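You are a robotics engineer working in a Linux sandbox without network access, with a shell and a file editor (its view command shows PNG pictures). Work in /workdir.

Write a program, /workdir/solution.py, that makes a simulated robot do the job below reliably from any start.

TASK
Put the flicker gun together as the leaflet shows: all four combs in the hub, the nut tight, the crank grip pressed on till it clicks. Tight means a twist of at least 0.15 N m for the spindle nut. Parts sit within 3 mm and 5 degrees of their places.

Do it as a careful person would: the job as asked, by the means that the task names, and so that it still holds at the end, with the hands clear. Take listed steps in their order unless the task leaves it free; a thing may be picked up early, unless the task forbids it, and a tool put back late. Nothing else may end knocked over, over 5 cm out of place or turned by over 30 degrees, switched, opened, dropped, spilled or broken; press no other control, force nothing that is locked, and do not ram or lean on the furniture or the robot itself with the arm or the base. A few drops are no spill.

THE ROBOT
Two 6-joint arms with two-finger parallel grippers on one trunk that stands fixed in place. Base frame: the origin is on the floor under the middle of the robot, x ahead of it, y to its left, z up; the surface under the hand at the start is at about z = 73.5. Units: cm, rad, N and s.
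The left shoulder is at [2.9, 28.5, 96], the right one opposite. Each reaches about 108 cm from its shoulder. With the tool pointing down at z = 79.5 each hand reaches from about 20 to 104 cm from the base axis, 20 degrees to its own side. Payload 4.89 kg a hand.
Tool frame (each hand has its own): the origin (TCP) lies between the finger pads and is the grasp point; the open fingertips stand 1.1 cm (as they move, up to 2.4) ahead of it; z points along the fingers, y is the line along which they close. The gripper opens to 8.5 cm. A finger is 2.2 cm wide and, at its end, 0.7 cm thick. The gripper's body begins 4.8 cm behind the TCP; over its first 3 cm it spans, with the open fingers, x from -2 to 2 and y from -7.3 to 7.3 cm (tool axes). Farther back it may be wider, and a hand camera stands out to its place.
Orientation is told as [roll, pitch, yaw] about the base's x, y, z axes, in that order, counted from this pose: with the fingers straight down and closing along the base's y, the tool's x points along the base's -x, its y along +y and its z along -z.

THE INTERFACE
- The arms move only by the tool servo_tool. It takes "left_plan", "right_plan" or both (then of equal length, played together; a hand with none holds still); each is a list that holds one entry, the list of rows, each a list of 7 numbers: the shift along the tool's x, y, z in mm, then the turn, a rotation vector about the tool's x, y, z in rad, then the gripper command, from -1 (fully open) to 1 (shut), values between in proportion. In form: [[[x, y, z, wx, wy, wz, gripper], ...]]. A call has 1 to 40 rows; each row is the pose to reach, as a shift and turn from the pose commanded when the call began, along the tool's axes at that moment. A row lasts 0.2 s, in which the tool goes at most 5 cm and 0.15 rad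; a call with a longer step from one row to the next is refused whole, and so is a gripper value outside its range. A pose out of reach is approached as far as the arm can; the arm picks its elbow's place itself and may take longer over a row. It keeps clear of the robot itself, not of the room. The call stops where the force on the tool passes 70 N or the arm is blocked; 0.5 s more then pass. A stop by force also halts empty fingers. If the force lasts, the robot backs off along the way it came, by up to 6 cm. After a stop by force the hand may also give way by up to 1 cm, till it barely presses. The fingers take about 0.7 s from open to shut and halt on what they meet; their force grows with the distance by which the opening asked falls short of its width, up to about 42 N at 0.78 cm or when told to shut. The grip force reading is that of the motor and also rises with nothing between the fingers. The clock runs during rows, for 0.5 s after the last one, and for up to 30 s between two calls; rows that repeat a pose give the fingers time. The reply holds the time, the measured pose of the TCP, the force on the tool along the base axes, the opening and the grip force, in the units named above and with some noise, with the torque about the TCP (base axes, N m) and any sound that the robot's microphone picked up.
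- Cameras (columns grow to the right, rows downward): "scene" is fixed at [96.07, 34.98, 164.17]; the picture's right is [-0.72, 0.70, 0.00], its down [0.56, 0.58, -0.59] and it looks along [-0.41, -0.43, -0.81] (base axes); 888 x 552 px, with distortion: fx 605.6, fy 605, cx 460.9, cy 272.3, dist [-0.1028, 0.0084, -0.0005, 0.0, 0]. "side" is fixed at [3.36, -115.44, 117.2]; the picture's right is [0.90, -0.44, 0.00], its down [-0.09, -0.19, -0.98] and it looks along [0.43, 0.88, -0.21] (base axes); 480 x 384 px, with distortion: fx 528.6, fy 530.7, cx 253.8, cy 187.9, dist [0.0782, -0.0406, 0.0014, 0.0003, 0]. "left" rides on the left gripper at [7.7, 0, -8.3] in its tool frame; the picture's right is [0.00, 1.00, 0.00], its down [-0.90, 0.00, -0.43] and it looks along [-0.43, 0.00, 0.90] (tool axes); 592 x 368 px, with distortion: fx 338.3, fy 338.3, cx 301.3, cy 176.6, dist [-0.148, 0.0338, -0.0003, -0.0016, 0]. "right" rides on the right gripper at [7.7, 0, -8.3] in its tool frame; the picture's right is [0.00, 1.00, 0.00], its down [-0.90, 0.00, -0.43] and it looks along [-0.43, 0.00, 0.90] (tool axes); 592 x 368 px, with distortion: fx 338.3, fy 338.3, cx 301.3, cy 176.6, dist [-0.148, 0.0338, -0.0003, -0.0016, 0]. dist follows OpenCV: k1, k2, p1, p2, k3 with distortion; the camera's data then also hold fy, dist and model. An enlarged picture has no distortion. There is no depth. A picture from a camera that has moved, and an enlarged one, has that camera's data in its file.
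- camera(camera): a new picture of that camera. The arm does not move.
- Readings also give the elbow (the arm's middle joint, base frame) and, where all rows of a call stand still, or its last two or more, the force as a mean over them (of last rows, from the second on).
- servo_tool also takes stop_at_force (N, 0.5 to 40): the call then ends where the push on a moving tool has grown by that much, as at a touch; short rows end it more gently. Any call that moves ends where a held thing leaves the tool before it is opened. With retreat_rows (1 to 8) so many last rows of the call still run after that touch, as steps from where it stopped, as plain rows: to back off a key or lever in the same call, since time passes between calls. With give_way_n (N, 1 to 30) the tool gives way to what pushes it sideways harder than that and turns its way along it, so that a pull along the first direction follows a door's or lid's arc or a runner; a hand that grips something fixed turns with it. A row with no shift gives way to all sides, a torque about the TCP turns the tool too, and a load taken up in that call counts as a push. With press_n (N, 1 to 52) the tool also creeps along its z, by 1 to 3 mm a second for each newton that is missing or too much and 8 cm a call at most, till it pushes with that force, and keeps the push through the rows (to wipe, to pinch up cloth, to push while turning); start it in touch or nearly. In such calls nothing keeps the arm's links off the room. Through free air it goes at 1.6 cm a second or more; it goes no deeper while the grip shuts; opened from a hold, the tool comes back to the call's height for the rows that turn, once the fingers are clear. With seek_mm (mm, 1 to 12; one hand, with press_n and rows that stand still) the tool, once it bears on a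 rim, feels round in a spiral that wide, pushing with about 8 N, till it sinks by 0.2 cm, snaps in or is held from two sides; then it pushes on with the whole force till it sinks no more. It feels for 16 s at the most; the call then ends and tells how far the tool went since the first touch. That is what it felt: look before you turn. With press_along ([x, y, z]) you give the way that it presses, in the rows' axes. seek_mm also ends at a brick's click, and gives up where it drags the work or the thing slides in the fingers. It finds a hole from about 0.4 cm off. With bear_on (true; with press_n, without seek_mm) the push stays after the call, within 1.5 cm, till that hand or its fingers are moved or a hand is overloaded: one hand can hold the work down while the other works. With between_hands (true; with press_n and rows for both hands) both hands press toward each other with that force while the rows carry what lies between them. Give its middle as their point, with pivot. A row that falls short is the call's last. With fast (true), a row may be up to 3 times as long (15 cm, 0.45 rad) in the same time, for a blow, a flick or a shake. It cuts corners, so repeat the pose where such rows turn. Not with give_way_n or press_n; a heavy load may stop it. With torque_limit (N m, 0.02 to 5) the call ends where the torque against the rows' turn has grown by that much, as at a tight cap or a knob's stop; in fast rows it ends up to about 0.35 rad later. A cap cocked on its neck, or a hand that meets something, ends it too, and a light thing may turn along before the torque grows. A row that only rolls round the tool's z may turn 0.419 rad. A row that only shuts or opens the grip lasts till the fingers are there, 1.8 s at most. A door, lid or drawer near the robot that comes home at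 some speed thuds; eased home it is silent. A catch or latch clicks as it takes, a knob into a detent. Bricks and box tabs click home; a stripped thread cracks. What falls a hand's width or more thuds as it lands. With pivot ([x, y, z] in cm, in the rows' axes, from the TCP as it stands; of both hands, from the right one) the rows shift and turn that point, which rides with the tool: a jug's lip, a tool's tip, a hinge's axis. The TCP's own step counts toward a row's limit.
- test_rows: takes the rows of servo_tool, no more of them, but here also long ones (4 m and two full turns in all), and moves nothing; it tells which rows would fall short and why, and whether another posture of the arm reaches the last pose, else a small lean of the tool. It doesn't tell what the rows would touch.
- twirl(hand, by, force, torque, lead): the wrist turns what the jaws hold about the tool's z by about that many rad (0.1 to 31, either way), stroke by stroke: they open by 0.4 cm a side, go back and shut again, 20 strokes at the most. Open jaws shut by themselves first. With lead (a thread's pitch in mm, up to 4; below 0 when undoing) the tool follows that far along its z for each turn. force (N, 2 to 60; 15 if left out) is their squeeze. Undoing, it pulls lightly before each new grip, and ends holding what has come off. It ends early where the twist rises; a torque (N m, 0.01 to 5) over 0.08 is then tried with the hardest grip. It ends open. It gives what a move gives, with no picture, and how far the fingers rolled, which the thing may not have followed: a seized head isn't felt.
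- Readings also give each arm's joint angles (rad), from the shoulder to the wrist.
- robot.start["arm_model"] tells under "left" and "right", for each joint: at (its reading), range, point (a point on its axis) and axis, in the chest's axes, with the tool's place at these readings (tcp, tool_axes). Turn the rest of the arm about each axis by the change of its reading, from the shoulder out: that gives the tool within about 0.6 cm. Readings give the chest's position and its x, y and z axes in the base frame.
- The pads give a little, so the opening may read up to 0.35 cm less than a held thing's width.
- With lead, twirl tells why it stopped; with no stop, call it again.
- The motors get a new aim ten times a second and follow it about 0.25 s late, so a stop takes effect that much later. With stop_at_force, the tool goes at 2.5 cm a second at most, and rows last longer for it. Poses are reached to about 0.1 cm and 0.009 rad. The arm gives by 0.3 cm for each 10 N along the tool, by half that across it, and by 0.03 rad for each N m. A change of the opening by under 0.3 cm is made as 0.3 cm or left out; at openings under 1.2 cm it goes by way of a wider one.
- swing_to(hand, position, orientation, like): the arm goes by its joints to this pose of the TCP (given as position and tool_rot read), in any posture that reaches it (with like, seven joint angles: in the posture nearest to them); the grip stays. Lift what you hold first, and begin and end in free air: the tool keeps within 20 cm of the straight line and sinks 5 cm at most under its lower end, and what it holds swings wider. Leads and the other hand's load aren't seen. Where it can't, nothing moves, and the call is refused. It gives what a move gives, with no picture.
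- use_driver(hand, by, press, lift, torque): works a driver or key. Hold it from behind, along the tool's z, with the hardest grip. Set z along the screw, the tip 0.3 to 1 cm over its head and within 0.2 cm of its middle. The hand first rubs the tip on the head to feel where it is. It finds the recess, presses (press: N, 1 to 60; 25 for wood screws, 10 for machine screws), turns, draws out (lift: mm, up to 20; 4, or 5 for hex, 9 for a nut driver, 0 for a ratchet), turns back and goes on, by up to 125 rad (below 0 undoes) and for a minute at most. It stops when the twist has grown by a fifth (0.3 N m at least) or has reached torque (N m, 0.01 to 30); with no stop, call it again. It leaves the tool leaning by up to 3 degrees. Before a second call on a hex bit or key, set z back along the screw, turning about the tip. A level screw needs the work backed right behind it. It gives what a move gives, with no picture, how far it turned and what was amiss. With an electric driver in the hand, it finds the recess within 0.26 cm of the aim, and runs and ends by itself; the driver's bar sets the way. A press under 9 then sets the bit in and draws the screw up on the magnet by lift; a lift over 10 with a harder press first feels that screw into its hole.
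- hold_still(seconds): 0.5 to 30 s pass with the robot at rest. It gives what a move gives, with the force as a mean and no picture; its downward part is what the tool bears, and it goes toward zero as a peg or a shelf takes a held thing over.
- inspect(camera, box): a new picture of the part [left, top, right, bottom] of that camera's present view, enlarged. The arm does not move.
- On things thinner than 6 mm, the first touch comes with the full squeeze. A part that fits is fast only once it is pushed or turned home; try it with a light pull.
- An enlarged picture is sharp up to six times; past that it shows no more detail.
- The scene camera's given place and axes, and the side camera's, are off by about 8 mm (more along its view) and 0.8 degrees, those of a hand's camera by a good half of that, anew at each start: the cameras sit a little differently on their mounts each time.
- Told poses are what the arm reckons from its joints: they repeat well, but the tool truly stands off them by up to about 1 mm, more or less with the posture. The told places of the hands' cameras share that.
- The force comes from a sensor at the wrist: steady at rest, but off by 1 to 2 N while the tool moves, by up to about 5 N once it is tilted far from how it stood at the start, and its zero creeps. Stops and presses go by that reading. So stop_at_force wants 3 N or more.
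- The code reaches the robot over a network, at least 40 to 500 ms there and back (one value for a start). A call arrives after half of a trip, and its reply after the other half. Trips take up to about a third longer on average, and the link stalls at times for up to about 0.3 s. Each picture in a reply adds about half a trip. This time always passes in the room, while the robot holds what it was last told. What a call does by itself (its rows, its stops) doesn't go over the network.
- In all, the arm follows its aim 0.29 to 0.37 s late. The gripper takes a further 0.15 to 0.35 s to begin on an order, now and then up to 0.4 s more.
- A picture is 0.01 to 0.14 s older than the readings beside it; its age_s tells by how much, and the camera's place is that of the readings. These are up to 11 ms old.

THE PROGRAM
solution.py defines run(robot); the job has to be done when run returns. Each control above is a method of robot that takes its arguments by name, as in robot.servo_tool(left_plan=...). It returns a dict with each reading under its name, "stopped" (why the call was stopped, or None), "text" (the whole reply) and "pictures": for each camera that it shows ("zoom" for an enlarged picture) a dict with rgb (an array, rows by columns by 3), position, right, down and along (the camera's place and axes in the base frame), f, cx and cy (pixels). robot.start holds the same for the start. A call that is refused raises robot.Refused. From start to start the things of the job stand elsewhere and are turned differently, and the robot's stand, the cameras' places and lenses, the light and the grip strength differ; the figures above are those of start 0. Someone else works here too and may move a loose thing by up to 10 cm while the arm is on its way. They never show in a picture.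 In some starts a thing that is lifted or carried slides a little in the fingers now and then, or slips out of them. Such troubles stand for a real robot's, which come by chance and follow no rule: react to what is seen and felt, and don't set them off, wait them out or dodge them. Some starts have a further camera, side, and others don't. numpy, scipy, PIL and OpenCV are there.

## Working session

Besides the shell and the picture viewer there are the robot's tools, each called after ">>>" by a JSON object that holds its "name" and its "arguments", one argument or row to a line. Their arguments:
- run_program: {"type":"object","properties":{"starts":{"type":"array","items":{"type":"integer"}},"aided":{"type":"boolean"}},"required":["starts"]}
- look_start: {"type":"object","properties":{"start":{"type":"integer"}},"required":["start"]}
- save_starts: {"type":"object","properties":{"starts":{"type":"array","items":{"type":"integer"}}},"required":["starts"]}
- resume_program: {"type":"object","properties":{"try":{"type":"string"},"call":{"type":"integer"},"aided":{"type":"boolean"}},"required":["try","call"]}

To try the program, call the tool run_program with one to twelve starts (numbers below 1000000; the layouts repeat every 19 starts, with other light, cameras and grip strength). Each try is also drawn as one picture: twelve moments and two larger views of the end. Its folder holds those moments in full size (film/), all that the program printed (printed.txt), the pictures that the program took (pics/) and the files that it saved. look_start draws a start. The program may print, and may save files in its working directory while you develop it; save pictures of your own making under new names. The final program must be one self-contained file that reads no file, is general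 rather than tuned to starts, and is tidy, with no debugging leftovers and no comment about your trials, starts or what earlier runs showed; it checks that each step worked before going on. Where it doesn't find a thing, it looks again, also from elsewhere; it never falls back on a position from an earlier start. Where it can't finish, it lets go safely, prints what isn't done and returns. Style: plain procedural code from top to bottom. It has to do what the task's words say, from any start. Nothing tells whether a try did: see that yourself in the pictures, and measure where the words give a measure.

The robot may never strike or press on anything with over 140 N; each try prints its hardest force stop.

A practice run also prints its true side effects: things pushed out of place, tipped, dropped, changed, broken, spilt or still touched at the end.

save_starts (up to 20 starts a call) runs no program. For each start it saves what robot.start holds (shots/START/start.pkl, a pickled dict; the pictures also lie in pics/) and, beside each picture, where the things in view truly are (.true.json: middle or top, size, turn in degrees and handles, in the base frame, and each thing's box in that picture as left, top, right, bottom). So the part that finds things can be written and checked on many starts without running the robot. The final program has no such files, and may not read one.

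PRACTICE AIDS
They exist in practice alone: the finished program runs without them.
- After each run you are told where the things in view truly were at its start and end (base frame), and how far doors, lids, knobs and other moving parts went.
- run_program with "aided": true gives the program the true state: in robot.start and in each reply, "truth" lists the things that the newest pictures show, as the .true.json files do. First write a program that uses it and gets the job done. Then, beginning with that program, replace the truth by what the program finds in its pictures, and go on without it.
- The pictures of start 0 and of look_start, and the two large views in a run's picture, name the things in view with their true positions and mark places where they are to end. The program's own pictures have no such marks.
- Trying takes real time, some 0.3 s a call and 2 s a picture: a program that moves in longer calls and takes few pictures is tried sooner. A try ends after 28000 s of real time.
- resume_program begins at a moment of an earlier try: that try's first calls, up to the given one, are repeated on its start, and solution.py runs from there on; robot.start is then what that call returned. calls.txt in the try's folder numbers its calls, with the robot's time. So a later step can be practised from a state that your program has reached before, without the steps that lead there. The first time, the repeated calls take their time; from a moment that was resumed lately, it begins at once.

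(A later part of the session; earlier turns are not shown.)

```bash
cd /workdir; cat dev/p2_fit.py dev/p3_arm.py
```

```text
# ---------------------------------------------------------------- fitting models to pictures
# A view is an undistorted picture with its camera's pose, its gradients, and the hulls that block it.
# A leeway is how freely a pose may turn about, and shift along, x, y and z.

CELL = 6
FREE = np.array([0.3, 0.3, 0.3, 1.0, 1.0, 1.0])
LEVEL = np.array([1e-5, 1e-5, 0.3, 1.0, 1.0, 1.0])
TIGHT = np.array([0.01, 0.01, 0.01, 0.05, 0.05, 0.05])


def project(view, points):
    local = apply(inv(view["camera"]), points)
    return local[..., :2] / np.maximum(local[..., 2:], 0.1) * view["f"] + view["centre"]


def point_at(view, pixel, z):
    """Where the ray through a pixel meets the height z."""
    eye = view["camera"][:3, 3]
    ray = view["camera"][:3, :3] @ np.append((np.asarray(pixel) - view["centre"]) / view["f"], 1)
    return eye + ray * (z - eye[2]) / ray[2]


def hidden(points, eye, hulls):
    covered = np.zeros(len(points), bool)
    for planes in hulls:
        here = points @ planes[:, :3].T + planes[:, 3] + 0.03
        there = planes[:, :3] @ eye + planes[:, 3] + 0.03
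        crossing = here / (here - there + 1e-12)
        enters = np.where(here > there, crossing, 0).max(1)
        leaves = np.where(here > there, 1, crossing).min(1)
        covered |= np.maximum(enters, 0) < np.minimum(leaves, 1)
    return covered


def visible_edges(model, pose, view):
    """The model's edge samples that show in the view: points, pixels, normals and lengths in pixels."""
    edges, eye = model["edges"], view["camera"][:3, 3]
    own_eye = apply(inv(pose), eye)
    sight = own_eye - edges[:, :3]
    first, second = (sight * edges[:, 6:9]).sum(1) > 0, (sight * edges[:, 9:12]).sum(1) > 0
    sharp = (edges[:, 6:9] * edges[:, 9:12]).sum(1) < 0.75
    edges = edges[(first ^ second) | (first & second & sharp)]
    pixels = project(view, apply(pose, edges[:, :3]))
    edges = edges[((pixels > 4) & (pixels < view["size"] - 5)).all(1)]
    edges = edges[~hidden(edges[:, :3], own_eye, model["hulls"])]
    edges = edges[~hidden(apply(pose, edges[:, :3]), eye, view["blockers"])]
    points = apply(pose, edges[:, :3])
    pixels = project(view, points)
    run = project(view, apply(pose, edges[:, :3] + 0.01 * edges[:, 3:6])) - pixels
    return points, pixels, unit(run)[:, ::-1] * [1, -1], norm(run, axis=1) * 100 * edges[:, 12]


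def shares(normals, lengths):
    """How much each edge sample counts in a match; edges that run in a rare direction count more."""
    spread = normals.T @ (normals * lengths[:, None]) / lengths.sum() + 0.1 * np.eye(2)
    weights = lengths * (normals @ inv(spread) * normals).sum(1)
    return weights / weights.sum()


def edge_maps(gx, gy, noise):
    """Edge strength in twelve directions, pooled over cells."""
    xx, xy, yy = ((a * b).sum(2) for a, b in ((gx, gx), (gx, gy), (gy, gy)))
    maps = []
    for a in np.arange(12) * PI / 12:
        across = xx * np.cos(a) ** 2 + xy * np.sin(2 * a) + yy * np.sin(a) ** 2
        aligned = np.maximum(across - 7 * (xx + yy - across), 0) / (xx + yy + (4 * noise) ** 2)
        pooled = cv2.dilate(cv2.blur(aligned.astype(np.float32), (3, 3)), np.ones((CELL + 1, CELL + 1)))
        maps.append(cv2.GaussianBlur(pooled[CELL // 2::CELL, CELL // 2::CELL], (0, 0), 0.6))
    return np.array(maps) - 0.6 * np.mean(maps, 0)


def gradients(rgb):
    smooth = cv2.GaussianBlur(np.sqrt(rgb.astype(np.float32) + 8), (0, 0), 1.0)
    gx, gy = cv2.Sobel(smooth, cv2.CV_32F, 1, 0, scale=1 / 8), cv2.Sobel(smooth, cv2.CV_32F, 0, 1, scale=1 / 8)
    noise = max(float(np.percentile(norm(gx, axis=2), 40)), 0.01)
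    return {"gx": gx, "gy": gy, "noise": noise, "maps": edge_maps(gx, gy, noise)}


def nearest_edges(view, pixels, normals, reach):
    """For each pixel the offset along its normal to a picture edge that runs its way, and how clear that is."""
    steps = np.arange(-reach - 1, reach + 2.0)
    probes = (pixels[:, None] + steps[:, None] * normals[:, None]).astype(np.float32)
    gx, gy = (cv2.remap(view[g], probes[..., 0], probes[..., 1], cv2.INTER_LINEAR) for g in ("gx", "gy"))
    nx, ny = normals[:, None, :1], normals[:, None, 1:]
    across, along = norm(gx * nx + gy * ny, axis=2), norm(gx * ny - gy * nx, axis=2)
    before, peak, after = across[:, :-2], across[:, 1:-1], across[:, 2:]
    is_edge = (peak >= before) & (peak > after) & (along[:, 1:-1] < 0.45 * peak)
    clear = is_edge * peak ** 2 / (peak ** 2 + (3 * view["noise"]) ** 2)
    best = np.arange(len(pixels)), (clear * peak ** 0.25 * np.exp(-(steps[1:-1] / reach) ** 2)).argmax(1)
    fine = 0.5 * (before - after)[best] / np.minimum((before - 2 * peak + after)[best], -1e-9)
    return steps[1:-1][best[1]] + fine * is_edge[best], clear[best]


def edge_equations(model, pose, view, reach):
    """Edge points, how their pixels move along the normals per cm, the offsets found, and weights."""
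    points, pixels, normals, lengths = visible_edges(model, pose, view)
    if not len(points):
        return points, points, lengths, lengths
    offsets, clear = nearest_edges(view, pixels, normals, reach)
    local = apply(inv(view["camera"]), points)
    slope = np.c_[normals, -(normals * local[:, :2]).sum(1) / local[:, 2]] * view["f"] / local[:, 2:]
    return points, slope @ view["camera"][:3, :3].T, offsets, clear * np.minimum(lengths / 5, 1)


def robust_solution(rows, offsets, weights, reach, stiffness, pull):
    step = np.zeros(rows.shape[1])
    for scale in np.geomspace(reach, max(0.7, reach / 5), 6):
        w = weights / (1 + ((rows @ step - offsets) / scale) ** 2) ** 2
        step = np.linalg.solve(rows.T @ (rows * w[:, None]) + np.diag(stiffness),
                               rows.T @ (w * offsets) + stiffness * pull)
    return step


def middle(model):
    return (model["edges"][:, :3].min(0) + model["edges"][:, :3].max(0)) / 2


def refine(model, pose, views, leeway=FREE, reaches=(10, 6, 4, 3), pivot=None):
    """Move the model onto the edges in the views, looking for them so many pixels away in turn."""
    gone = np.zeros(6)
    for reach in reaches:
        centre = apply(pose, middle(model)) if pivot is None else pivot
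        found = [edge_equations(model, pose, view, reach) for view in views]
        points, slopes, offsets, weights = (np.concatenate(column) for column in zip(*found))
        rows = np.c_[np.cross(points - centre, slopes), slopes]
        step = robust_solution(rows, offsets, weights, reach, 4 / leeway ** 2, -gone)
        gone += step
        pose = nudged(pose, step, centre)
    return pose


def support(model, pose, view):
    """The share of the model's visible edges that the picture bears out."""
    _, pixels, normals, lengths = visible_edges(model, pose, view)
    if lengths.sum() < 60:
        return 0.0
    offsets, clear = nearest_edges(view, pixels, normals, 3)
    return float((shares(normals, lengths) * clear * np.exp(-(offsets / 2) ** 2)).sum())


def slide_scores(model, pose, view, cells):
    """How well the model's edges match for each shift in the picture of up to so many cells."""
    _, pixels, normals, lengths = visible_edges(model, pose, view)
    if lengths.sum() < 40:
        return np.zeros((2 * cells + 1,) * 2)
    chosen = np.searchsorted(np.cumsum(shares(normals, lengths)), (np.arange(120) + 0.5) / 120)
    direction = np.round(np.arctan2(normals[chosen, 1], normals[chosen, 0]) * 12 / PI).astype(int) % 12
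    column, row = (pixels[chosen] // CELL).astype(int).T
    padded = np.pad(view["maps"], [(0, 0), (cells, cells + 1), (cells, cells + 1)])
    windows = np.lib.stride_tricks.sliding_window_view(padded, (2 * cells + 1,) * 2, (1, 2))
    return windows[direction, row, column].mean(0)


def mean_support(model, pose, views):
    return np.mean([support(model, pose, view) for view in views])


def best_support(model, poses, views):
    supports = [mean_support(model, pose, views) for pose in poses]
    return poses[int(np.argmax(supports))], max(supports)


def match(model, guesses, views, span, leeway=FREE, keep=6):
    """The best pose near any of the guesses, and its support; span is how far to search in x, y and z."""
    if not views:
        return guesses[0], 0.0
    centre, ranked = np.mean([apply(guess, middle(model)) for guess in guesses], 0), []
    step = max(min(CELL * norm(centre - view["camera"][:3, 3]) / view["f"] for view in views), max(span) / 25)
    grid = np.stack(np.meshgrid(*[np.arange(-(s // step), s // step + 1) * step for s in span]), -1).reshape(-1, 3)
    slides = [np.clip(np.round((project(view, centre + grid) - project(view, centre)) / CELL), -50, 50).astype(int)
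              for view in views]
    for guess in guesses:
        scores = -0.02 * (grid ** 2).sum(1) / (max(span) + step) ** 2
        for view, slide in zip(views, slides):
            cells = np.abs(slide).max()
            scores += slide_scores(model, guess, view, cells)[slide[:, 1] + cells, slide[:, 0] + cells]
        ranked.append((scores.max(), shift(*grid[scores.argmax()]) @ guess))
    ranked.sort(key=lambda entry: -entry[0])
    poses = [refine(model, pose, views, leeway, (16, 10, 6, 4, 3)) for _, pose in ranked[:keep]]
    return best_support(model, poses, views)


# ---------------------------------------------------------------- the arms and their cameras

SIDE = {"left": 1, "right": -1}
FULL_OPENING = 8.52
MAX_STRETCH, MAX_ROLL, MAX_TILT = 81.0, 3.0, 1.1
CAMERA_PITCH = 0.445
CAMERA = frame([7.7, 0, -8.3], np.array([[0, -np.cos(CAMERA_PITCH), -np.sin(CAMERA_PITCH)], [1, 0, 0],
                                         [0, -np.sin(CAMERA_PITCH), np.cos(CAMERA_PITCH)]]))
TABLE = 73.5
state = {}


class Trouble(Exception):
    """A step didn't work; the text says what was seen or felt."""


def call(control, **arguments):
    robot = state["robot"]
    try:
        reply = getattr(robot, control)(**arguments)
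    except robot.Refused as refusal:
        raise Trouble(f"{control} was refused: {refusal}") from None
    if "left_position" in reply:
        state["reply"] = reply
    if any(text.startswith("heard") and ("snap" in text or "click" in text) for text in reply["text"].splitlines()):
        state["clicked"] = True
    if "left the tool" in str(reply.get("stopped")):
        raise Trouble("the held part slipped from the fingers")
    return reply


def reading(hand, name):
    return np.array(state["reply"][f"{hand}_{name}"], float)


def tool_pose(hand):
    axes = Rotation.from_euler("xyz", reading(hand, "tool_rot")).as_matrix()
    return frame(reading(hand, "position"), axes) @ DOWN


def wrist(hand, point, direction):
    """For a TCP and the way the fingers point: the arm's stretch, the wrist's outward axis and its joints' places."""
    last = point - 24.2 * direction
    x, y, _ = np.moveaxis(last - state[hand]["shoulder"], -1, 0)
    bearing = np.arctan2(y, x) + SIDE[hand] * np.arcsin(np.minimum(13.4 / np.hypot(x, y), 1))
    across = np.stack([-np.sin(bearing), np.cos(bearing), 0 * bearing], -1)
    outward = unit(np.cross(direction, across))
    first = last - 10 * outward + SIDE[hand] * 13.4 * across
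    return norm(first - state[hand]["shoulder"], axis=-1), outward, np.stack([first, last - 10 * outward, last], -2)


def wrist_roll(hand, tool):
    outward = wrist(hand, tool[..., :3, 3], tool[..., :3, 2])[1]
    return np.arctan2((outward * tool[..., :3, 1]).sum(-1), -(outward * tool[..., :3, 0]).sum(-1))


def strain(hand, tools):
    """How awkward each of these tool poses is for the arm; infinite where the arm can't take it."""
    stretch, _, joints = wrist(hand, tools[..., :3, 3], tools[..., :3, 2])
    roll, tilt = wrist_roll(hand, tools), np.arccos(np.clip(-tools[..., 2, 2], -1, 1))
    possible = ((stretch < MAX_STRETCH) & (stretch > 18) & (np.abs(roll) < MAX_ROLL) & (tilt < MAX_TILT)
                & (joints[..., 1:, 0].min(-1) > 17) & (joints[..., 2].min(-1) > TABLE + 9))
    cost = (tilt / 0.6) ** 2 + (np.maximum(stretch - 77, 0) / 6) ** 2 + 0.2 * (roll / MAX_ROLL) ** 2
    return np.where(possible, cost, np.inf)


def posed(hand, point, lean, roll):
    """The tool pose with this lean and wrist roll, leaned outward as much more as it takes to reach the point."""
    for _ in range(120):
        direction = -turn(*lean)[:3, 2]
        stretch, outward, _ = wrist(hand, point, direction)
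        if stretch < MAX_STRETCH + 0.3:
            break
        lean = lean + 0.005 * unit(np.cross(outward, UP))
    x = -outward * np.cos(roll) - np.cross(direction, outward) * np.sin(roll)
    return frame(point, np.c_[x, np.cross(direction, x), direction])


def path(hand, start, goal, step):
    """Tool poses on the line from start to goal; the wrist turns the way that stays inside its range."""
    ends = np.array([[*pose[:3, 3], *lean_of(-pose[:3, 2]), wrist_roll(hand, pose)] for pose in (start, goal)])
    count = int(norm(goal[:3, 3] - start[:3, 3]) / step) + 1
    while True:
        poses = [posed(hand, p[:3], p[3:6], p[6]) for p in np.linspace(*ends, count + 1)[1:]]
        widest = max(norm(rotvec(inv(a) @ b)) for a, b in zip([start] + poses, poses))
        if widest < 0.135 or count > 80:
            return poses
        count = int(count * widest / 0.13) + 1


def rows_for(hand, start, poses):
    steps = [inv(start) @ pose for pose in poses]
    return [[[*map(float, 10 * s[:3, 3]), *map(float, rotvec(s)), state[hand]["grip"]] for s in steps]]


def follow(hand, poses, **options):
    """Play the poses in as many calls as they take; gives the reason if the arm was stopped."""
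    start, stopped = tool_pose(hand), None
    while poses and not stopped:
        turned = np.cumsum([norm(rotvec(inv(a) @ b)) for a, b in zip([start] + poses, poses)])
        count = min(int((turned < 2.9).sum()), 40)
        stopped = call("servo_tool", **{hand + "_plan": rows_for(hand, start, poses[:count])}, **options)["stopped"]
        start, poses = poses[count - 1], poses[count:]
    return stopped


def move(hand, goal, step=3.5, **options):
    return follow(hand, path(hand, tool_pose(hand), goal, step), **options)


def rise(hand, height, step=1.0, **options):
    return move(hand, shift(0, 0, height) @ tool_pose(hand), step, **options)


def lower(hand, depth, slow_at, force):
    """Go straight down until the force has grown by so much, gently near the depths at which a touch is expected."""
    depths, start = [0.05], tool_pose(hand)
    while depths[-1] < depth:
        gentle = any(-0.8 < depths[-1] - touch < 0.25 for touch in slow_at)
        depths.append(min(depths[-1] + (0.07 if gentle else 0.3), depth))
    return follow(hand, [shift(0, 0, -d) @ start for d in depths], stop_at_force=force)


def set_opening(hand, opening):
    grip = float(np.clip(1 - 2 * opening / FULL_OPENING, -1, 1))
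    if grip != state[hand]["grip"]:
        state[hand]["grip"] = grip
        follow(hand, [tool_pose(hand)])


def hand_points(hand):
    """Corners of the hand and points of what it holds, in the tool frame."""
    points = np.vstack(gripper_corners(float(reading(hand, "width"))))
    held = state[hand]["held"]
    return np.vstack([points, points_of(held["name"], held["pose"])]) if held else points


def travel(hand, goal):
    """Go to the goal with the hand and its load above everything on the table on the way."""
    start, points = tool_pose(hand), hand_points(hand)
    hang = max(pose[2, 3] - apply(pose, points)[:, 2].min() for pose in [start] + path(hand, start, goal, 10))
    poses, height = [start], ceiling() + hang
    for end in (start, goal):
        above = shift(0, 0, max(height - end[2, 3], 0)) @ end
        poses += path(hand, poses[-1], above, 3.5)
    stopped = follow(hand, poses[1:] + poses[-1:])
    if not stopped and above[2, 3] > goal[2, 3] + 0.1:
        stopped = move(hand, goal, 1.0, stop_at_force=12)
    miss = norm(reading(hand, "position") - goal[:3, 3])
    if stopped or miss > 1.5:
        raise Trouble(f"the {hand} arm stopped {miss:.1f} cm short of its goal: {stopped}")


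def park(hand):
    rest = posed(hand, np.array([42.0, 56 * SIDE[hand], 108]), np.zeros(3), 0)
    if norm(reading(hand, "position") - rest[:3, 3]) > 3:
        travel(hand, rest)


def use(hand):
    """Make room for this hand."""
    for other in SIDE:
        if other != hand:
            park(other)


def settle(hand, goal, point=(0, 0, 0), within=0.03):
    """Correct the pose until a point of the tool frame is at its goal sideways."""
    for _ in range(5):
        now = tool_pose(hand)
        miss = apply(goal, point) - apply(now, point)
        angle = norm(rotvec(inv(now) @ goal))
        if norm(miss[:2]) < within and abs(miss[2]) < 0.12 and angle < 0.009:
            break
        move(hand, goal if angle >= 0.009 else shift(*miss) @ now)


def look(hand, points, margin=0.0):
    """An enlarged picture that frames the points, with the margin in cm around them."""
    lens = state[hand]["lens"]
    size = np.array(lens["rgb"].shape[1::-1])
    local = apply(inv(tool_pose(hand) @ state[hand]["mount"]), np.reshape(points, (-1, 3)))
    depth = np.maximum(local[:, 2:], 1)
    rays = np.clip(local[:, :2] / depth, -1.1, 1.1)
    r2 = (rays ** 2).sum(1, keepdims=True)
    k1, k2 = lens["dist"][:2]
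    pixels = rays * (1 + k1 * r2 + k2 * r2 ** 2) * lens["f"] + [lens["cx"], lens["cy"]]
    rim = margin * lens["f"] / depth
    low, high = np.clip((pixels - rim).min(0), 0, size), np.clip((pixels + rim).max(0), 0, size)
    half = np.clip(((high - low) / size).max(), 0.2, 1) * size / 2
    centre = np.clip((low + high) / 2, half, size - half)
    box = [int(round(v)) for v in (*(centre - half), *(centre + half))]
    picture = call("inspect", camera=hand, box=box)["pictures"]["zoom"]
    axes = Rotation.from_matrix(np.array([picture["right"], picture["down"], picture["along"]]).T).as_matrix()
    tool = frame(picture["position"], axes) @ inv(CAMERA)
    fingers = gripper_hulls(round(float(reading(hand, "width")), 1))[:6]
    return {"rgb": picture["rgb"], "size": np.array(picture["rgb"].shape[1::-1]), "f": picture["f"],
            "centre": np.array([picture["cx"], picture["cy"]]), "hand": hand, "tool": tool,
            "camera": tool @ state[hand]["mount"], "blockers": moved_hulls(fingers, tool), **gradients(picture["rgb"])}


def behind(view, things):
    """The view, with these things taken to hide what lies behind them."""
    hulls = [planes for thing in things for planes in moved_hulls(MODELS[thing["name"]]["hulls"], thing["pose"])]
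    return {**view, "blockers": view["blockers"] + hulls}


def viewpoint(point, distance, yaw, slant):
    """The tool pose whose camera looks at the point from that far, slanted from the vertical."""
    tool = pointing(point, yaw, CAMERA_PITCH - slant)
    return shift(*(point - apply(tool @ CAMERA, [0, 0, distance]))) @ tool
```

```bash
cd /workdir; cat dev/p4_plan.py dev/p5_see.py
```

```text
# ---------------------------------------------------------------- choosing grasps and viewpoints
# A thing is a dict with its name and pose. The parts fitted so far have their poses in the drum's frame.

def gun_parts():
    fitted = [{"name": part["name"], "pose": state["drum"] @ part["pose"]} for part in state["fitted"]]
    return [{"name": "drum", "pose": state["drum"]}] + fitted


def other_things(thing=None):
    return gun_parts() + [other for other in state["loose"] if other is not thing]


def forget(thing):
    state["loose"] = [other for other in state["loose"] if other is not thing]


def centre_of(thing):
    return apply(thing["pose"], middle(MODELS[thing["name"]]))


def ceiling():
    """A height that clears everything on the table."""
    things = other_things() if "drum" in state else []
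    return max([TABLE + 16] + [points_of(thing["name"], thing["pose"])[:, 2].max() + 1.5 for thing in things])


def past_edge(points):
    """How far the points lie outside the board; negative on it."""
    return (np.abs(apply(inv(state["board"]), points)[..., :2]) - BOARD_OUTLINE[2]).max(-1)


def floor_under(points):
    return state["board"][2, 3] - BOARD_THICKNESS * (past_edge(points) > 0.15)


def obstacles(things):
    """Points that fill the things, the board's fittings, whatever was bumped into, and the leaflet's place."""
    fittings = MODELS["board"]["edges"][:, :3]
    points = np.vstack([apply(thing["pose"], MODELS[thing["name"]]["edges"][:, :3]) for thing in things]
                       + [apply(state["board"], fittings[fittings[:, 2] > 0.1])] + state["felt"])
    points = points[np.argsort(-points[:, 2])]
    tops = points[np.unique(np.round(points[:, :2] / 0.3), axis=0, return_index=True)[1]]
    columns = np.vstack([tops - depth * UP for depth in range(18)])
    leaflet = [[20 + x, y, 1.5 * x] for x in np.arange(0, 19, 1.5) for y in range(-45, 46, 3)]
    return np.vstack([columns[columns[:, 2] > state["board"][2, 3] - 0.5], apply(state["board"], leaflet)])


def gap(points, hulls):
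    return min((points @ planes[:, :3].T + planes[:, 3]).max(1).min(initial=9) for planes in hulls)


def crowding(hand, tool, openings, cloud, least=0.2):
    """How tight it is for the hand at this pose; infinite where it would touch something."""
    corners = apply(tool, np.vstack([piece for opening in openings for piece in gripper_corners(opening)]))
    if (corners[:, 2] - floor_under(corners)).min() < least - 0.05:
        return np.inf
    local = apply(inv(tool), cloud)
    local = local[(np.abs(local - [2, 0, -8]) < [11, 10, 13]).all(1)]
    joints = wrist(hand, tool[:3, 3], tool[:3, 2])[2]
    room = min(*(gap(local, gripper_hulls(opening)) for opening in openings),
               norm(cloud[::4, None] - joints, axis=2).min() - 8.5)
    return np.inf if room < least else 0.8 * max(1 + least - room, 0) ** 2


# For each part: its width between the pads and the opening to take it with. A comb that has fallen over is
# taken by its spine.
WIDTHS = {"hub": (5.0, 6.6), "comb": (0.2, 2.0), "spine": (0.8, 2.0), "roller": (1.8, 3.4), "cover": (3.15, 5.2),
          "crank": (2.7, 4.4), "nut": (2.65, 4.2), "grip": (3.1, 4.7)}
# For each part: the lowest place on it for a fingertip, the steepest pitch of the hand on it, and the holds,
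# best first. A hold is the point (x, z) that the fingers close on and how far their tips pass it.
HOLDS = {"hub": (0, 1.1, [(0, 7.0, 1.1), (0, 7.3, 0.6)]),
         "comb": (0, 0.55, [(2.4, 6.6, 1.3), (2.4, 7.2, 1.2), (3.1, 7.5, 0.9), (3.7, 7.7, 0.7)]),
         "roller": (0, 1.1, [(0, 7.2, 1.2), (0, 6.5, 0.2)]),
         "cover": (0.45, 0.3, [(0, 1.2, 0.65), (0, 1.2, 0.45)]),
         "crank": (0.1, 0.4, [(0, 0.9, 0.6), (1.8, 0.7, 0.4), (0, 1.2, 0.3)]),
         "nut": (0.1, 1.1, [(0, 1.1, 0.65), (0, 1.1, 0.4), (0, 1.2, 0.25)]),
         "grip": (0, 1.1, [(0, 3.7, 1.1), (0, 3.7, 0.75), (0, 3.8, 0.4)])}


@lru_cache(None)
def holds_on(name):
    """Tool poses in the part's frame, closing along its y, that leave the part itself clear; and their costs."""
    (width, opening), (lowest, steepest, holds) = WIDTHS[name], HOLDS[name]
    poses, costs = [], []
    for rank, (x, z, depth) in enumerate(holds):
        for pitch in 0.09 * np.arange(-(steepest // 0.09), steepest // 0.09 + 1):
            for yaw in (0, PI) if name in ("comb", "crank") else (0,):
                pose = pointing([x, 0, z], yaw, pitch) @ shift(0, 0, depth - fingertip(width))
                body = apply(inv(pose), MODELS[name]["edges"][:, :3])
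                if (apply(pose, gripper_corners(width)[0])[:, 2].min() > lowest
                        and gap(body, gripper_hulls(opening)) > 0.25):
                    poses.append(pose)
                    costs.append(0.5 * rank + (3.0 if name == "comb" and yaw else 0))
    return np.array(poses), np.array(costs)


def spine_holds():
    """Tool poses that pinch a comb's spine from one side, with a corner of a fingertip on the fin; and their costs."""
    choices = [(side, pitch, z, yaw) for side in (1, -1) for pitch in np.arange(0.65, 1.1, 0.07)
               for z in (4.5, 6.0) for yaw in (0, PI)]
    poses = [shift(0, side * (0.03 + 1.12 * np.cos(pitch)), z) @ turn(-side * pitch, 0, 0)
             @ pointing([0, 0, fingertip(0.8)], yaw + PI / 2) for side, pitch, z, yaw in choices]
    return np.array(poses), np.array([0.3 * z for _, _, z, _ in choices])


def grasps_on(thing):
    """Which of the widths applies, the tool poses in the thing's frame, and their costs."""
    name, upward = thing["name"], thing["pose"][2, :3]
    if name == "comb" and abs(upward[1]) > 0.7:
        return "spine", *spine_holds()
    poses, costs = holds_on(name)
    if name in ("comb", "crank"):
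        return name, poses, costs
    angles = np.arctan2(upward[1], upward[0]) + np.arange(24) * PI / 12
    if name == "cover":
        angles = (np.arange(8) + 0.5) * PI / 4
    return name, np.concatenate([turn(0, 0, angle) @ poses for angle in angles]), np.tile(costs, len(angles))


def nearer_hand(point):
    return min(SIDE, key=lambda hand: norm(point - state[hand]["shoulder"]))


def plan(thing, cloud, goals, approach, square_on=False):
    """The easiest way to move the thing to one of the goals, coming down on it from approach above; or None."""
    kind, grasps, costs = grasps_on(thing)
    width, opening = WIDTHS[kind]
    picks, puts = thing["pose"] @ grasps, np.array(goals)[:, None] @ grasps
    slope = np.abs(picks[:, 2, 1])
    costs = costs + np.where(slope > 0.45, np.inf, 8 * slope ** 2 * (tilt_of(thing["pose"]) > 0.6))
    if square_on:
        costs = np.where(grasps[:, 2, 2] < -0.9999, costs, np.inf)
    favourite, best, least = nearer_hand(centre_of(thing)), None, np.inf
    for hand in sorted(SIDE, key=lambda side: side != favourite):
        totals = (costs + 0.6 * (hand != favourite) + strain(hand, shift(0, 0, 2) @ picks)
                  + strain(hand, shift(0, 0, approach) @ puts))
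        at_pick, weighed = {}, 0
        for index in np.argsort(totals, axis=None):
            goal, grasp = np.unravel_index(index, totals.shape)
            if totals[goal, grasp] >= least or weighed > 600:
                break
            if grasp not in at_pick:
                at_pick[grasp] = crowding(hand, picks[grasp], (width, opening), cloud)
            total = totals[goal, grasp] + at_pick[grasp]
            if total < least:
                weighed += 1
                total += 0.5 * crowding(hand, puts[goal, grasp], (width, width + 1.1), cloud)
            if total < least:
                least = total
                best = {"cost": total, "hand": hand, "kind": kind, "grasp": grasps[grasp], "pose": thing["pose"],
                        "goal": goals[goal]}
    return best


def plan_either_end(thing, goals, approach, square_on=False):
    name, poses, cloud = thing["name"], [thing["pose"]], obstacles(other_things(thing))
    if name in ("hub", "comb", "roller") and "seat" not in thing:
        poses.append(thing["pose"] @ turned_about([0, 0, middle(MODELS[name])[2]], PI, 0, 0))
    plans = [plan({"name": name, "pose": pose}, cloud, goals, approach, square_on) for pose in poses]
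    return min(filter(None, plans), key=lambda found: found["cost"], default=None)


def free_place():
    """A clear, level place on the table or the board that both hands reach well."""
    grid = np.mgrid[42:70, -35:36, 0:1].reshape(3, -1).T
    room = cKDTree(obstacles(other_things())[:, :2]).query(grid[:, :2])[0]
    scores = np.minimum(room, 14) + 3 * np.minimum(np.abs(past_edge(grid)), 5) - 0.1 * norm(grid - [54, 0, 0], axis=1)
    return grid[scores.argmax()]


def viewpoints(hand, points, distance, slants, things):
    """Tool poses, well apart, from which the camera has a clear view of the points; others after each survey."""
    centre, cloud, chosen = points.mean(0), obstacles(things), []
    hulls = behind({"blockers": []}, things)["blockers"]
    choices = [(yaw, slant, far) for yaw in np.arange(16) * PI / 8 for slant in (0.15, 0.3, 0.45, 0.6, 0.75, 0.9)
               for far in (1, 1.25, 1.6)]
    tools = np.array([viewpoint(centre, distance * far, yaw, slant) for yaw, slant, far in choices])
    yaw, slant, far = np.transpose(choices)
    effort = (strain(hand, tools) + 3 * (far - 1) + np.where(tools[:, 2, 3] < TABLE + 12.5, np.inf, 0)
              + 0.1 * np.abs(wrist_roll(hand, tools) - wrist_roll(hand, tool_pose(hand)))
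              + 0.4 * (state["surveys"] > 1) * np.cos(yaw + 2.4 * state["surveys"]))
    for wanted in slants:
        costs = effort + 8 * (slant - wanted) ** 2
        for tool in chosen:
            apart = Rotation.from_matrix((inv(tool) @ tools)[:, :3, :3]).magnitude()
            costs = costs + 2 * np.maximum(1.6 - apart, 0) ** 2
        best, least = None, np.inf
        for index in np.argsort(costs):
            if costs[index] >= least:
                break
            cost = costs[index] + crowding(hand, tools[index], (FULL_OPENING,), cloud, 2.0)
            if cost < least:
                cost += 6 * hidden(points[::len(points) // 30 + 1], (tools[index] @ CAMERA)[:3, 3], hulls).mean()
            if cost < least:
                best, least = tools[index], cost
        if best is not None:
            chosen.append(best)
    return chosen


# ---------------------------------------------------------------- finding things

# The order of the leaflet.
STEPS = ["hub", "comb", "comb", "comb", "comb", "roller", "cover", "crank", "nut", "grip"]
# Heights above its seat at which a part first meets something on its way down.
ENTRIES = {"hub": (13.2, 12.0), "comb": (8.4,), "roller": (9.7,), "cover": (4.6, 3.4, 1.1), "crank": (2.9, 1.7),
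           "nut": (1.1,), "grip": (1.2,)}
# What sets each part off from the table and the board: weights of log red, green and blue, the least width
# with which it shows, and the height of its middle. The parts are looked for in this order.
LOOKS = {"cover": ((-1, 0.4, 1), 14, 1), "hub": ((-1, 2, -1), 5, 4), "grip": ((1, -2, 1), 3, 2),
         "roller": ((1.5, -0.5, -1), 2, 3), "comb": ((-1, 0, 1), 2.5, 3.5), "crank": ((-1, 0, 1), 2.5, 1.5),
         "nut": ((-0.6, 1.9, -1), 2, 1.5)}
# The support from close by above which a part is taken to be seen.
SURE = {"cover": 0.72, "hub": 0.55, "grip": 0.55, "roller": 0.62, "comb": 0.47, "crank": 0.5, "nut": 0.55}
# The ways in which each part can rest, upright first, as turns about its x and y.
RESTS = {"hub": [(0, 0), (0, PI / 2)], "comb": [(0, 0.044), (PI / 2, 0.075), (0, -PI / 2)],
         "roller": [(0, 0), (0, PI / 2)], "cover": [(0, 0)], "crank": [(0, 0)],
         "nut": [(0, 0), (0, 0.75), (0, PI / 2), (0, PI)], "grip": [(0, 0), (0, 1.5), (0, PI)]}


def fitted(name):
    return [part["pose"] for part in state["fitted"] if part["name"] == name]


def seats_for(name):
    """Every pose in the drum's frame that the next part of this name may take in the gun."""
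    quarters = [turn(0, 0, k * PI / 2) for k in range(4)]
    spins = [turn(0, 0, k * PI / 12) for k in range(24)]
    if name == "hub":
        return [shift(0, 0, 0.3) @ quarter for quarter in quarters]
    if name == "comb":
        slots = [fitted("hub")[0] @ quarter @ shift(SLOT_RADIUS, 0, 0) for quarter in quarters]
        return [slot for slot in slots if all(norm(slot[:3, 3] - comb[:3, 3]) > 1 for comb in fitted("comb"))]
    if name == "roller":
        return [shift(*ROLLER_PIN, 0.3) @ spin for spin in spins]
    if name == "cover":
        return [shift(0, 0, 8.9)]
    if name == "crank":
        return [shift(0, 0, 10.6)]
    if name == "nut":
        return [shift(0, 0, 12.4) @ spin for spin in spins]
    return [fitted("crank")[0] @ shift(*CRANK_PIN, 1.0) @ spin for spin in spins]


def gun_model():
    return joined(MODELS["drum"], *[moved(MODELS[part["name"]], part["pose"]) for part in state["fitted"]])


def match_gun(guesses, views, span, leeway, keep):
    """The drum's pose and its support, be the next part on the gun or not."""
    name = STEPS[len(state["fitted"])]
    models = [gun_model(), joined(gun_model(), moved(MODELS[name], seats_for(name)[0]))]
    return max((match(model, guesses, views, span, leeway, keep) for model in models), key=lambda found: found[1])


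def resting(name, rest, place, yaw):
    """The pose of a part that rests on the table or the board with its middle over this place."""
    pose = (shift(*place[:2], 0) @ turn(0, 0, yaw) @ turn(0, rest[1], 0) @ turn(rest[0], 0, 0)
            @ shift(*-middle(MODELS[name])))
    points = points_of(name, pose)
    return shift(0, 0, (floor_under(points) - points[:, 2]).max()) @ pose


def resting_guesses(name, place):
    guesses = []
    for rest in RESTS[name]:
        count = {"hub": 6, "roller": 1, "nut": 1, "grip": 1}.get(name, 24) if rest[1] in (0, PI) else 24
        guesses += [resting(name, rest, place, k * PI / 12) for k in range(count)]
    return guesses


def scan():
    """Wide views that cover the table, from other places at each survey."""
    sway, views = (0, 1, -1, 0.5, -0.5)[state["surveys"] % 5], []
    state["surveys"] += 1
    columns = [(40, 0.2), (63, 0.35), (86, 0.6)]
    for hand, y, stations in (("right", -42, columns), ("right", -2, columns[::-1]), ("left", 40, columns)):
        use(hand)
        set_opening(hand, FULL_OPENING)
        for x, slant in stations:
            point = np.array([x - 3 * abs(sway), y + 7 * sway, TABLE + 2])
            travel(hand, viewpoint(point + [7, 0, 0], 46, 0.25 * sway, slant))
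            views.append(look(hand, point + box(-14, 14, -25, 25, 0, 0)))
    return views


def tone_of(view, weights):
    return np.log(cv2.GaussianBlur(view["rgb"].astype(np.float32), (0, 0), 1.2) + 6) @ np.float32(weights)


def find_board(views):
    """The board lies where a rectangle of its size is greyer inside than outside."""
    grid, total = np.mgrid[20:125:0.5, -85:85:0.5, TABLE + 1:TABLE + 2][..., 0].transpose(1, 2, 0), 0
    for view in views:
        pixels, tone = project(view, grid).astype(np.float32), tone_of(view, (-1, 0, 1))
        total += cv2.remap(np.dstack([tone, np.ones_like(tone)]), pixels[..., 0], pixels[..., 1], cv2.INTER_LINEAR)
    tone, found = total[..., 0] / (total[..., 1] + 1e-3), []
    for yaw in np.arange(-0.3, 0.31, 0.03):
        around = apply(turn(0, 0, -yaw), np.mgrid[-35:35.1:0.5, -55:55.1:0.5, 0:1][..., 0].transpose(1, 2, 0))
        outside = (np.abs(around[..., :2]) - BOARD_OUTLINE[2]).max(-1)
        inner, outer = np.abs(outside + 1.5) < 1.2, np.abs(outside - 1.5) < 1.2
        contrast = cv2.filter2D(tone, -1, inner / inner.sum() - outer / outer.sum())
        found.append((contrast.max(), shift(*grid.reshape(-1, 3)[contrast.argmax()]) @ turn(0, 0, yaw)))
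    contrast, board = max(found, key=lambda entry: entry[0])
    if contrast < 0.08:
        raise Trouble("the work board isn't seen")
    return board


def find_gun(views):
    """Look for the gun round the place where it was last seen, at first round the middle of the board."""
    last = state.get("drum", state["board"])
    views = [view for view in views if (np.abs(project(view, last[:3, 3]) / view["size"] - 0.5) < 0.55).all()]
    guesses = [last @ turn(0, 0, yaw) for yaw in np.linspace(-0.6, 0.6, 13)]
    drum, quality = match_gun(guesses, views, (11, 11, 0), LEVEL * [1, 1, 1, 1, 1, 0.1], 4)
    if quality < 0.25:
        raise Trouble("the drum isn't seen")
    state["drum"] = drum


def views_of(hand, points, margin, slants, things):
    """Pictures of the points from a viewpoint at each of these slants."""
    use(hand)
    set_opening(hand, FULL_OPENING)
    views = []
    for tool in viewpoints(hand, points, 26, slants, things):
        travel(hand, tool)
        views.append(look(hand, points, margin))
    return views


def views_of_gun(hand, slants):
    points = apply(state["drum"], gun_model()["edges"][::5, :3])
    views = views_of(hand, points[points[:, 2] > state["drum"][2, 3] + 8], 2.2, slants, other_things())
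    if not views:
        raise Trouble(f"the {hand} camera can't be brought to look at the gun")
    return views


def calibrate(hand):
    """Find how the camera sits on the hand, and the drum's pose, from views all round the drum."""
    model, drum, mount = MODELS["drum"], state["drum"], CAMERA
    views = views_of_gun(hand, (0.75, 0.3, 0.3, 0.15))
    seen = [match(model, [drum], [view], (2.5, 2.5, 0), np.array([0.01, 0.01, 0.1, 1, 1, 1]))[0] for view in views]
    for reach in (3, 3, 3, 3, 2):
        rows, offsets, weights = [], [], []
        for view, own in zip(views, seen):
            points, slopes, found, weight = edge_equations(model, own, view, reach)
            camera = view["tool"] @ mount
            change = view["camera"] @ inv(camera) @ drum @ inv(own)
            offsets.append(found - (slopes * (apply(change, points) - points)).sum(1))
            rows.append(np.c_[np.cross(points - drum[:3, 3], slopes), slopes,
                              -np.cross(points - camera[:3, 3], slopes) @ camera[:3, :3], -slopes @ camera[:3, :3]])
            weights.append(weight)
        rows, offsets, weights = np.vstack(rows), np.concatenate(offsets), np.concatenate(weights)
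        stiffness = 1 / np.r_[LEVEL, FREE] ** 2
        step = robust_solution(rows, offsets, weights, max(reach, np.abs(offsets).mean() * 5), stiffness, np.zeros(12))
        drum = nudged(drum, step[:6], drum[:3, 3])
        mount = mount @ shift(*step[9:]) @ turn(*step[6:9])
    if min(support(model, drum, {**view, "camera": view["tool"] @ mount}) for view in views) < 0.4:
        raise Trouble(f"the {hand} camera's views of the drum don't agree")
    state[hand]["mount"] = mount
    state.update(drum=drum, looked_with=hand)


def inspect_gun(hand):
    """Measure the drum's pose afresh as this hand sees it, and give the views."""
    views = views_of_gun(hand, (0.35, 0.6))
    guesses = [state["drum"] @ turn(0, 0, yaw) for yaw in (0, -0.1, 0.1)]
    drum, quality = match_gun(guesses, views, (1.5, 1.5, 0), LEVEL, 2)
    if quality < 0.35:
        raise Trouble("the drum isn't where it was seen")
    state.update(drum=drum, looked_with=hand)
    return views


def measure_part(name, seat, views, others, highest=0.0):
    """The pose in the drum's frame that the views show for a part on its seat or up to highest above; and its support."""
    sunk = [{**other, "pose": shift(0, 0, -0.15) @ other["pose"]} for other in others]
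    model, views = COMB_RIM if name == "comb" else MODELS[name], [behind(view, sunk) for view in views]
    leeway, found = np.array([0.02, 0.02, 0.05, 0.05, 0.05, 0.05]), []
    for height in np.arange(0, highest + 0.1, 0.3):
        pose = refine(model, shift(0, 0, height) @ state["drum"] @ seat, views, leeway)
        found.append((inv(state["drum"]) @ pose, mean_support(model, pose, views) - 0.05 * (height > 0)))
    return max(found, key=lambda entry: entry[1])


def find_on_gun(name, seats, views):
    """Note the part as a loose thing with its seat, if it shows on or above one of these."""
    found = [(*measure_part(name, seat, views, gun_parts(), ENTRIES[name][0]), seat) for seat in seats]
    pose, quality, seat = max(found, key=lambda entry: entry[1])
    if quality > SURE[name]:
        state["loose"].append({"name": name, "pose": state["drum"] @ pose, "seat": seat})


def silhouette(view, points):
    """A mask of the picture that is set inside the points' outline."""
    mask = np.zeros(view["rgb"].shape[:2], np.uint8)
    in_front = apply(inv(view["camera"]), points)[:, 2] > 1
    if in_front.any():
        cv2.fillConvexPoly(mask, cv2.convexHull(project(view, points[in_front]).astype(np.int32)), 1)
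    return mask


def unexplored(view):
    """Masks of the board's and of the table's top in the picture, less the fingers and the things that are known."""
    covered = [apply(view["tool"], piece * [1.4, 1, 1] + [0, 0, 0.5]) for piece in gripper_corners(FULL_OPENING)[:6]]
    covered += [apply(state["board"], box(*bounds, 0, height)) for *bounds, height in FITTINGS]
    for thing in other_things():
        points = points_of(thing["name"], thing["pose"])
        covered.append(np.vstack([points, at_height(points[:, :2], TABLE + 0.5)]))
    free = cv2.dilate(np.max([silhouette(view, points) for points in covered], 0), np.ones((7, 7))) == 0
    board, table = (silhouette(view, apply(state["board"], top.reshape(3, -1).T)) > 0
                    for top in (np.mgrid[-18:19:3, -45:46:3, 0:1], np.mgrid[-42:22:3, -72:73:3, -0.9:0]))
    return free & board, free & table & ~board


def blobs(view, contrast, size):
    """The strength and the middle pixel of the five clearest patches of about this size."""
    response, found = cv2.GaussianBlur(np.maximum(contrast, -0.05), (0, 0), 0.3 * size), []
    while len(found) < 5 and response.max() > 0.03:
        labels = cv2.connectedComponents(np.uint8(response > 0.5 * response.max()))[1]
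        blob = labels == labels.flat[response.argmax()]
        found.append((response.max(), np.argwhere(blob).mean(0)[::-1]))
        response[cv2.dilate(np.uint8(blob), np.ones((int(size) + 5,) * 2)) > 0] = 0
    return found


def sightings(name, views):
    """Places where something of the part's colour and size shows, the likeliest first."""
    (weights, width, height), found, places = LOOKS[name], [], []
    for hand in SIDE:
        own = [(view, tone_of(view, weights), unexplored(view)) for view in views if view["hand"] == hand]
        grounds = [np.median(np.concatenate([tone[masks[k]] for _, tone, masks in own] + [[0]])) for k in (0, 1)]
        for view, tone, masks in own:
            contrast = sum(mask * (tone - np.float32(ground)) for mask, ground in zip(masks, grounds))
            if name != "cover":
                contrast -= cv2.medianBlur(np.uint8(np.clip(128 + 100 * contrast, 0, 255)), 121) / np.float32(100) - 1.28
            size = width * view["f"] * -view["camera"][2, 2] / (view["camera"][2, 3] - TABLE)
            found += [(strength, point_at(view, pixel, TABLE + height)) for strength, pixel in blobs(view, contrast, size)]
    for _, place in sorted(found, key=lambda entry: -entry[0]):
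        if all(norm(place - other) > 3 for other in places):
            places.append(place)
    return places


def search(name, guesses, views, span):
    """Match the guesses, then try tipped and spun versions of the best one for as long as that helps."""
    model = MODELS[name]
    pose, quality = match(model, guesses, views, (span, span, 1.0))
    twists = [(0.2, 0, 0), (-0.2, 0, 0), (0, 0.2, 0), (0, -0.2, 0), (0, 0, 0)]
    twists += [(0, 0, k * PI / 12) for k in range(1, 6) if name == "hub"]
    for _ in range(3):
        guesses = [pose @ turned_about(middle(model), *twist) for twist in twists]
        other, better = match(model, guesses, views, (0.6, 0.6, 0.6), keep=len(twists))
        gain = better - quality
        if gain > 0:
            pose, quality = other, better
        if gain < 0.02:
            break
    return pose, quality


def close_views(hand, thing, margin):
    others = other_things(thing)
    views = views_of(hand, points_of(thing["name"], thing["pose"]), margin, (0.6, 0.5), others)
    return [behind(view, others + [{"name": "board", "pose": state["board"]}]) for view in views]


def examine(name, guesses, span):
    """Look from close by, and note the part as a loose thing if it is within span of one of the guesses."""
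    thing = {"name": name, "pose": guesses[0]}
    views = close_views(nearer_hand(centre_of(thing)), thing, span + 1)
    thing["pose"], quality = search(name, guesses, views, span)
    points = points_of(name, thing["pose"])
    apart = all(norm(centre_of(thing) - centre_of(other)) > 2.5 for other in other_things())
    if quality > SURE[name] and apart and -0.7 < (points[:, 2] - floor_under(points)).min() < 2.5:
        state["loose"].append(thing)


def missing(name):
    return STEPS.count(name) - sum(thing["name"] == name for thing in other_things())


def find_loose(name, views):
    """Look for the parts of this name that aren't known: combs in their holders first, then wherever the colour shows."""
    for x, y in HOLDERS:
        if name == "comb" and missing(name):
            examine(name, [state["board"] @ shift(x, y, 0) @ turn(0, 0, -PI / 2) @ turn(0, RESTS[name][0][1], 0)], 1.0)
    if missing(name):
        for place in sightings(name, views)[:4 + missing(name)]:
            if missing(name):
                examine(name, resting_guesses(name, place), 4.0)


def survey(name):
    """Find the gun and all the parts that are still to go on; the next of them, of this name, may be on it already."""
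    views = scan()
    state["loose"] = []
    if "drum" not in state:
        state["board"] = find_board(views)
    find_gun(views)
    for hand in SIDE:
        if state[hand]["mount"] is CAMERA:
            calibrate(hand)
    find_on_gun(name, seats_for(name)[:4 if name == "comb" else 1], inspect_gun(state["looked_with"]))
    views = [{**view, "camera": view["tool"] @ state[view["hand"]]["mount"]} for view in views]
    state["board"][2, 3] = state["drum"][2, 3]
    state["board"] = match(MODELS["board"], [state["board"]], views, (0, 0, 0), LEVEL * [1, 1, 0.3, 1, 1, 0.003])[0]
    for part in LOOKS:
        find_loose(part, views)
```

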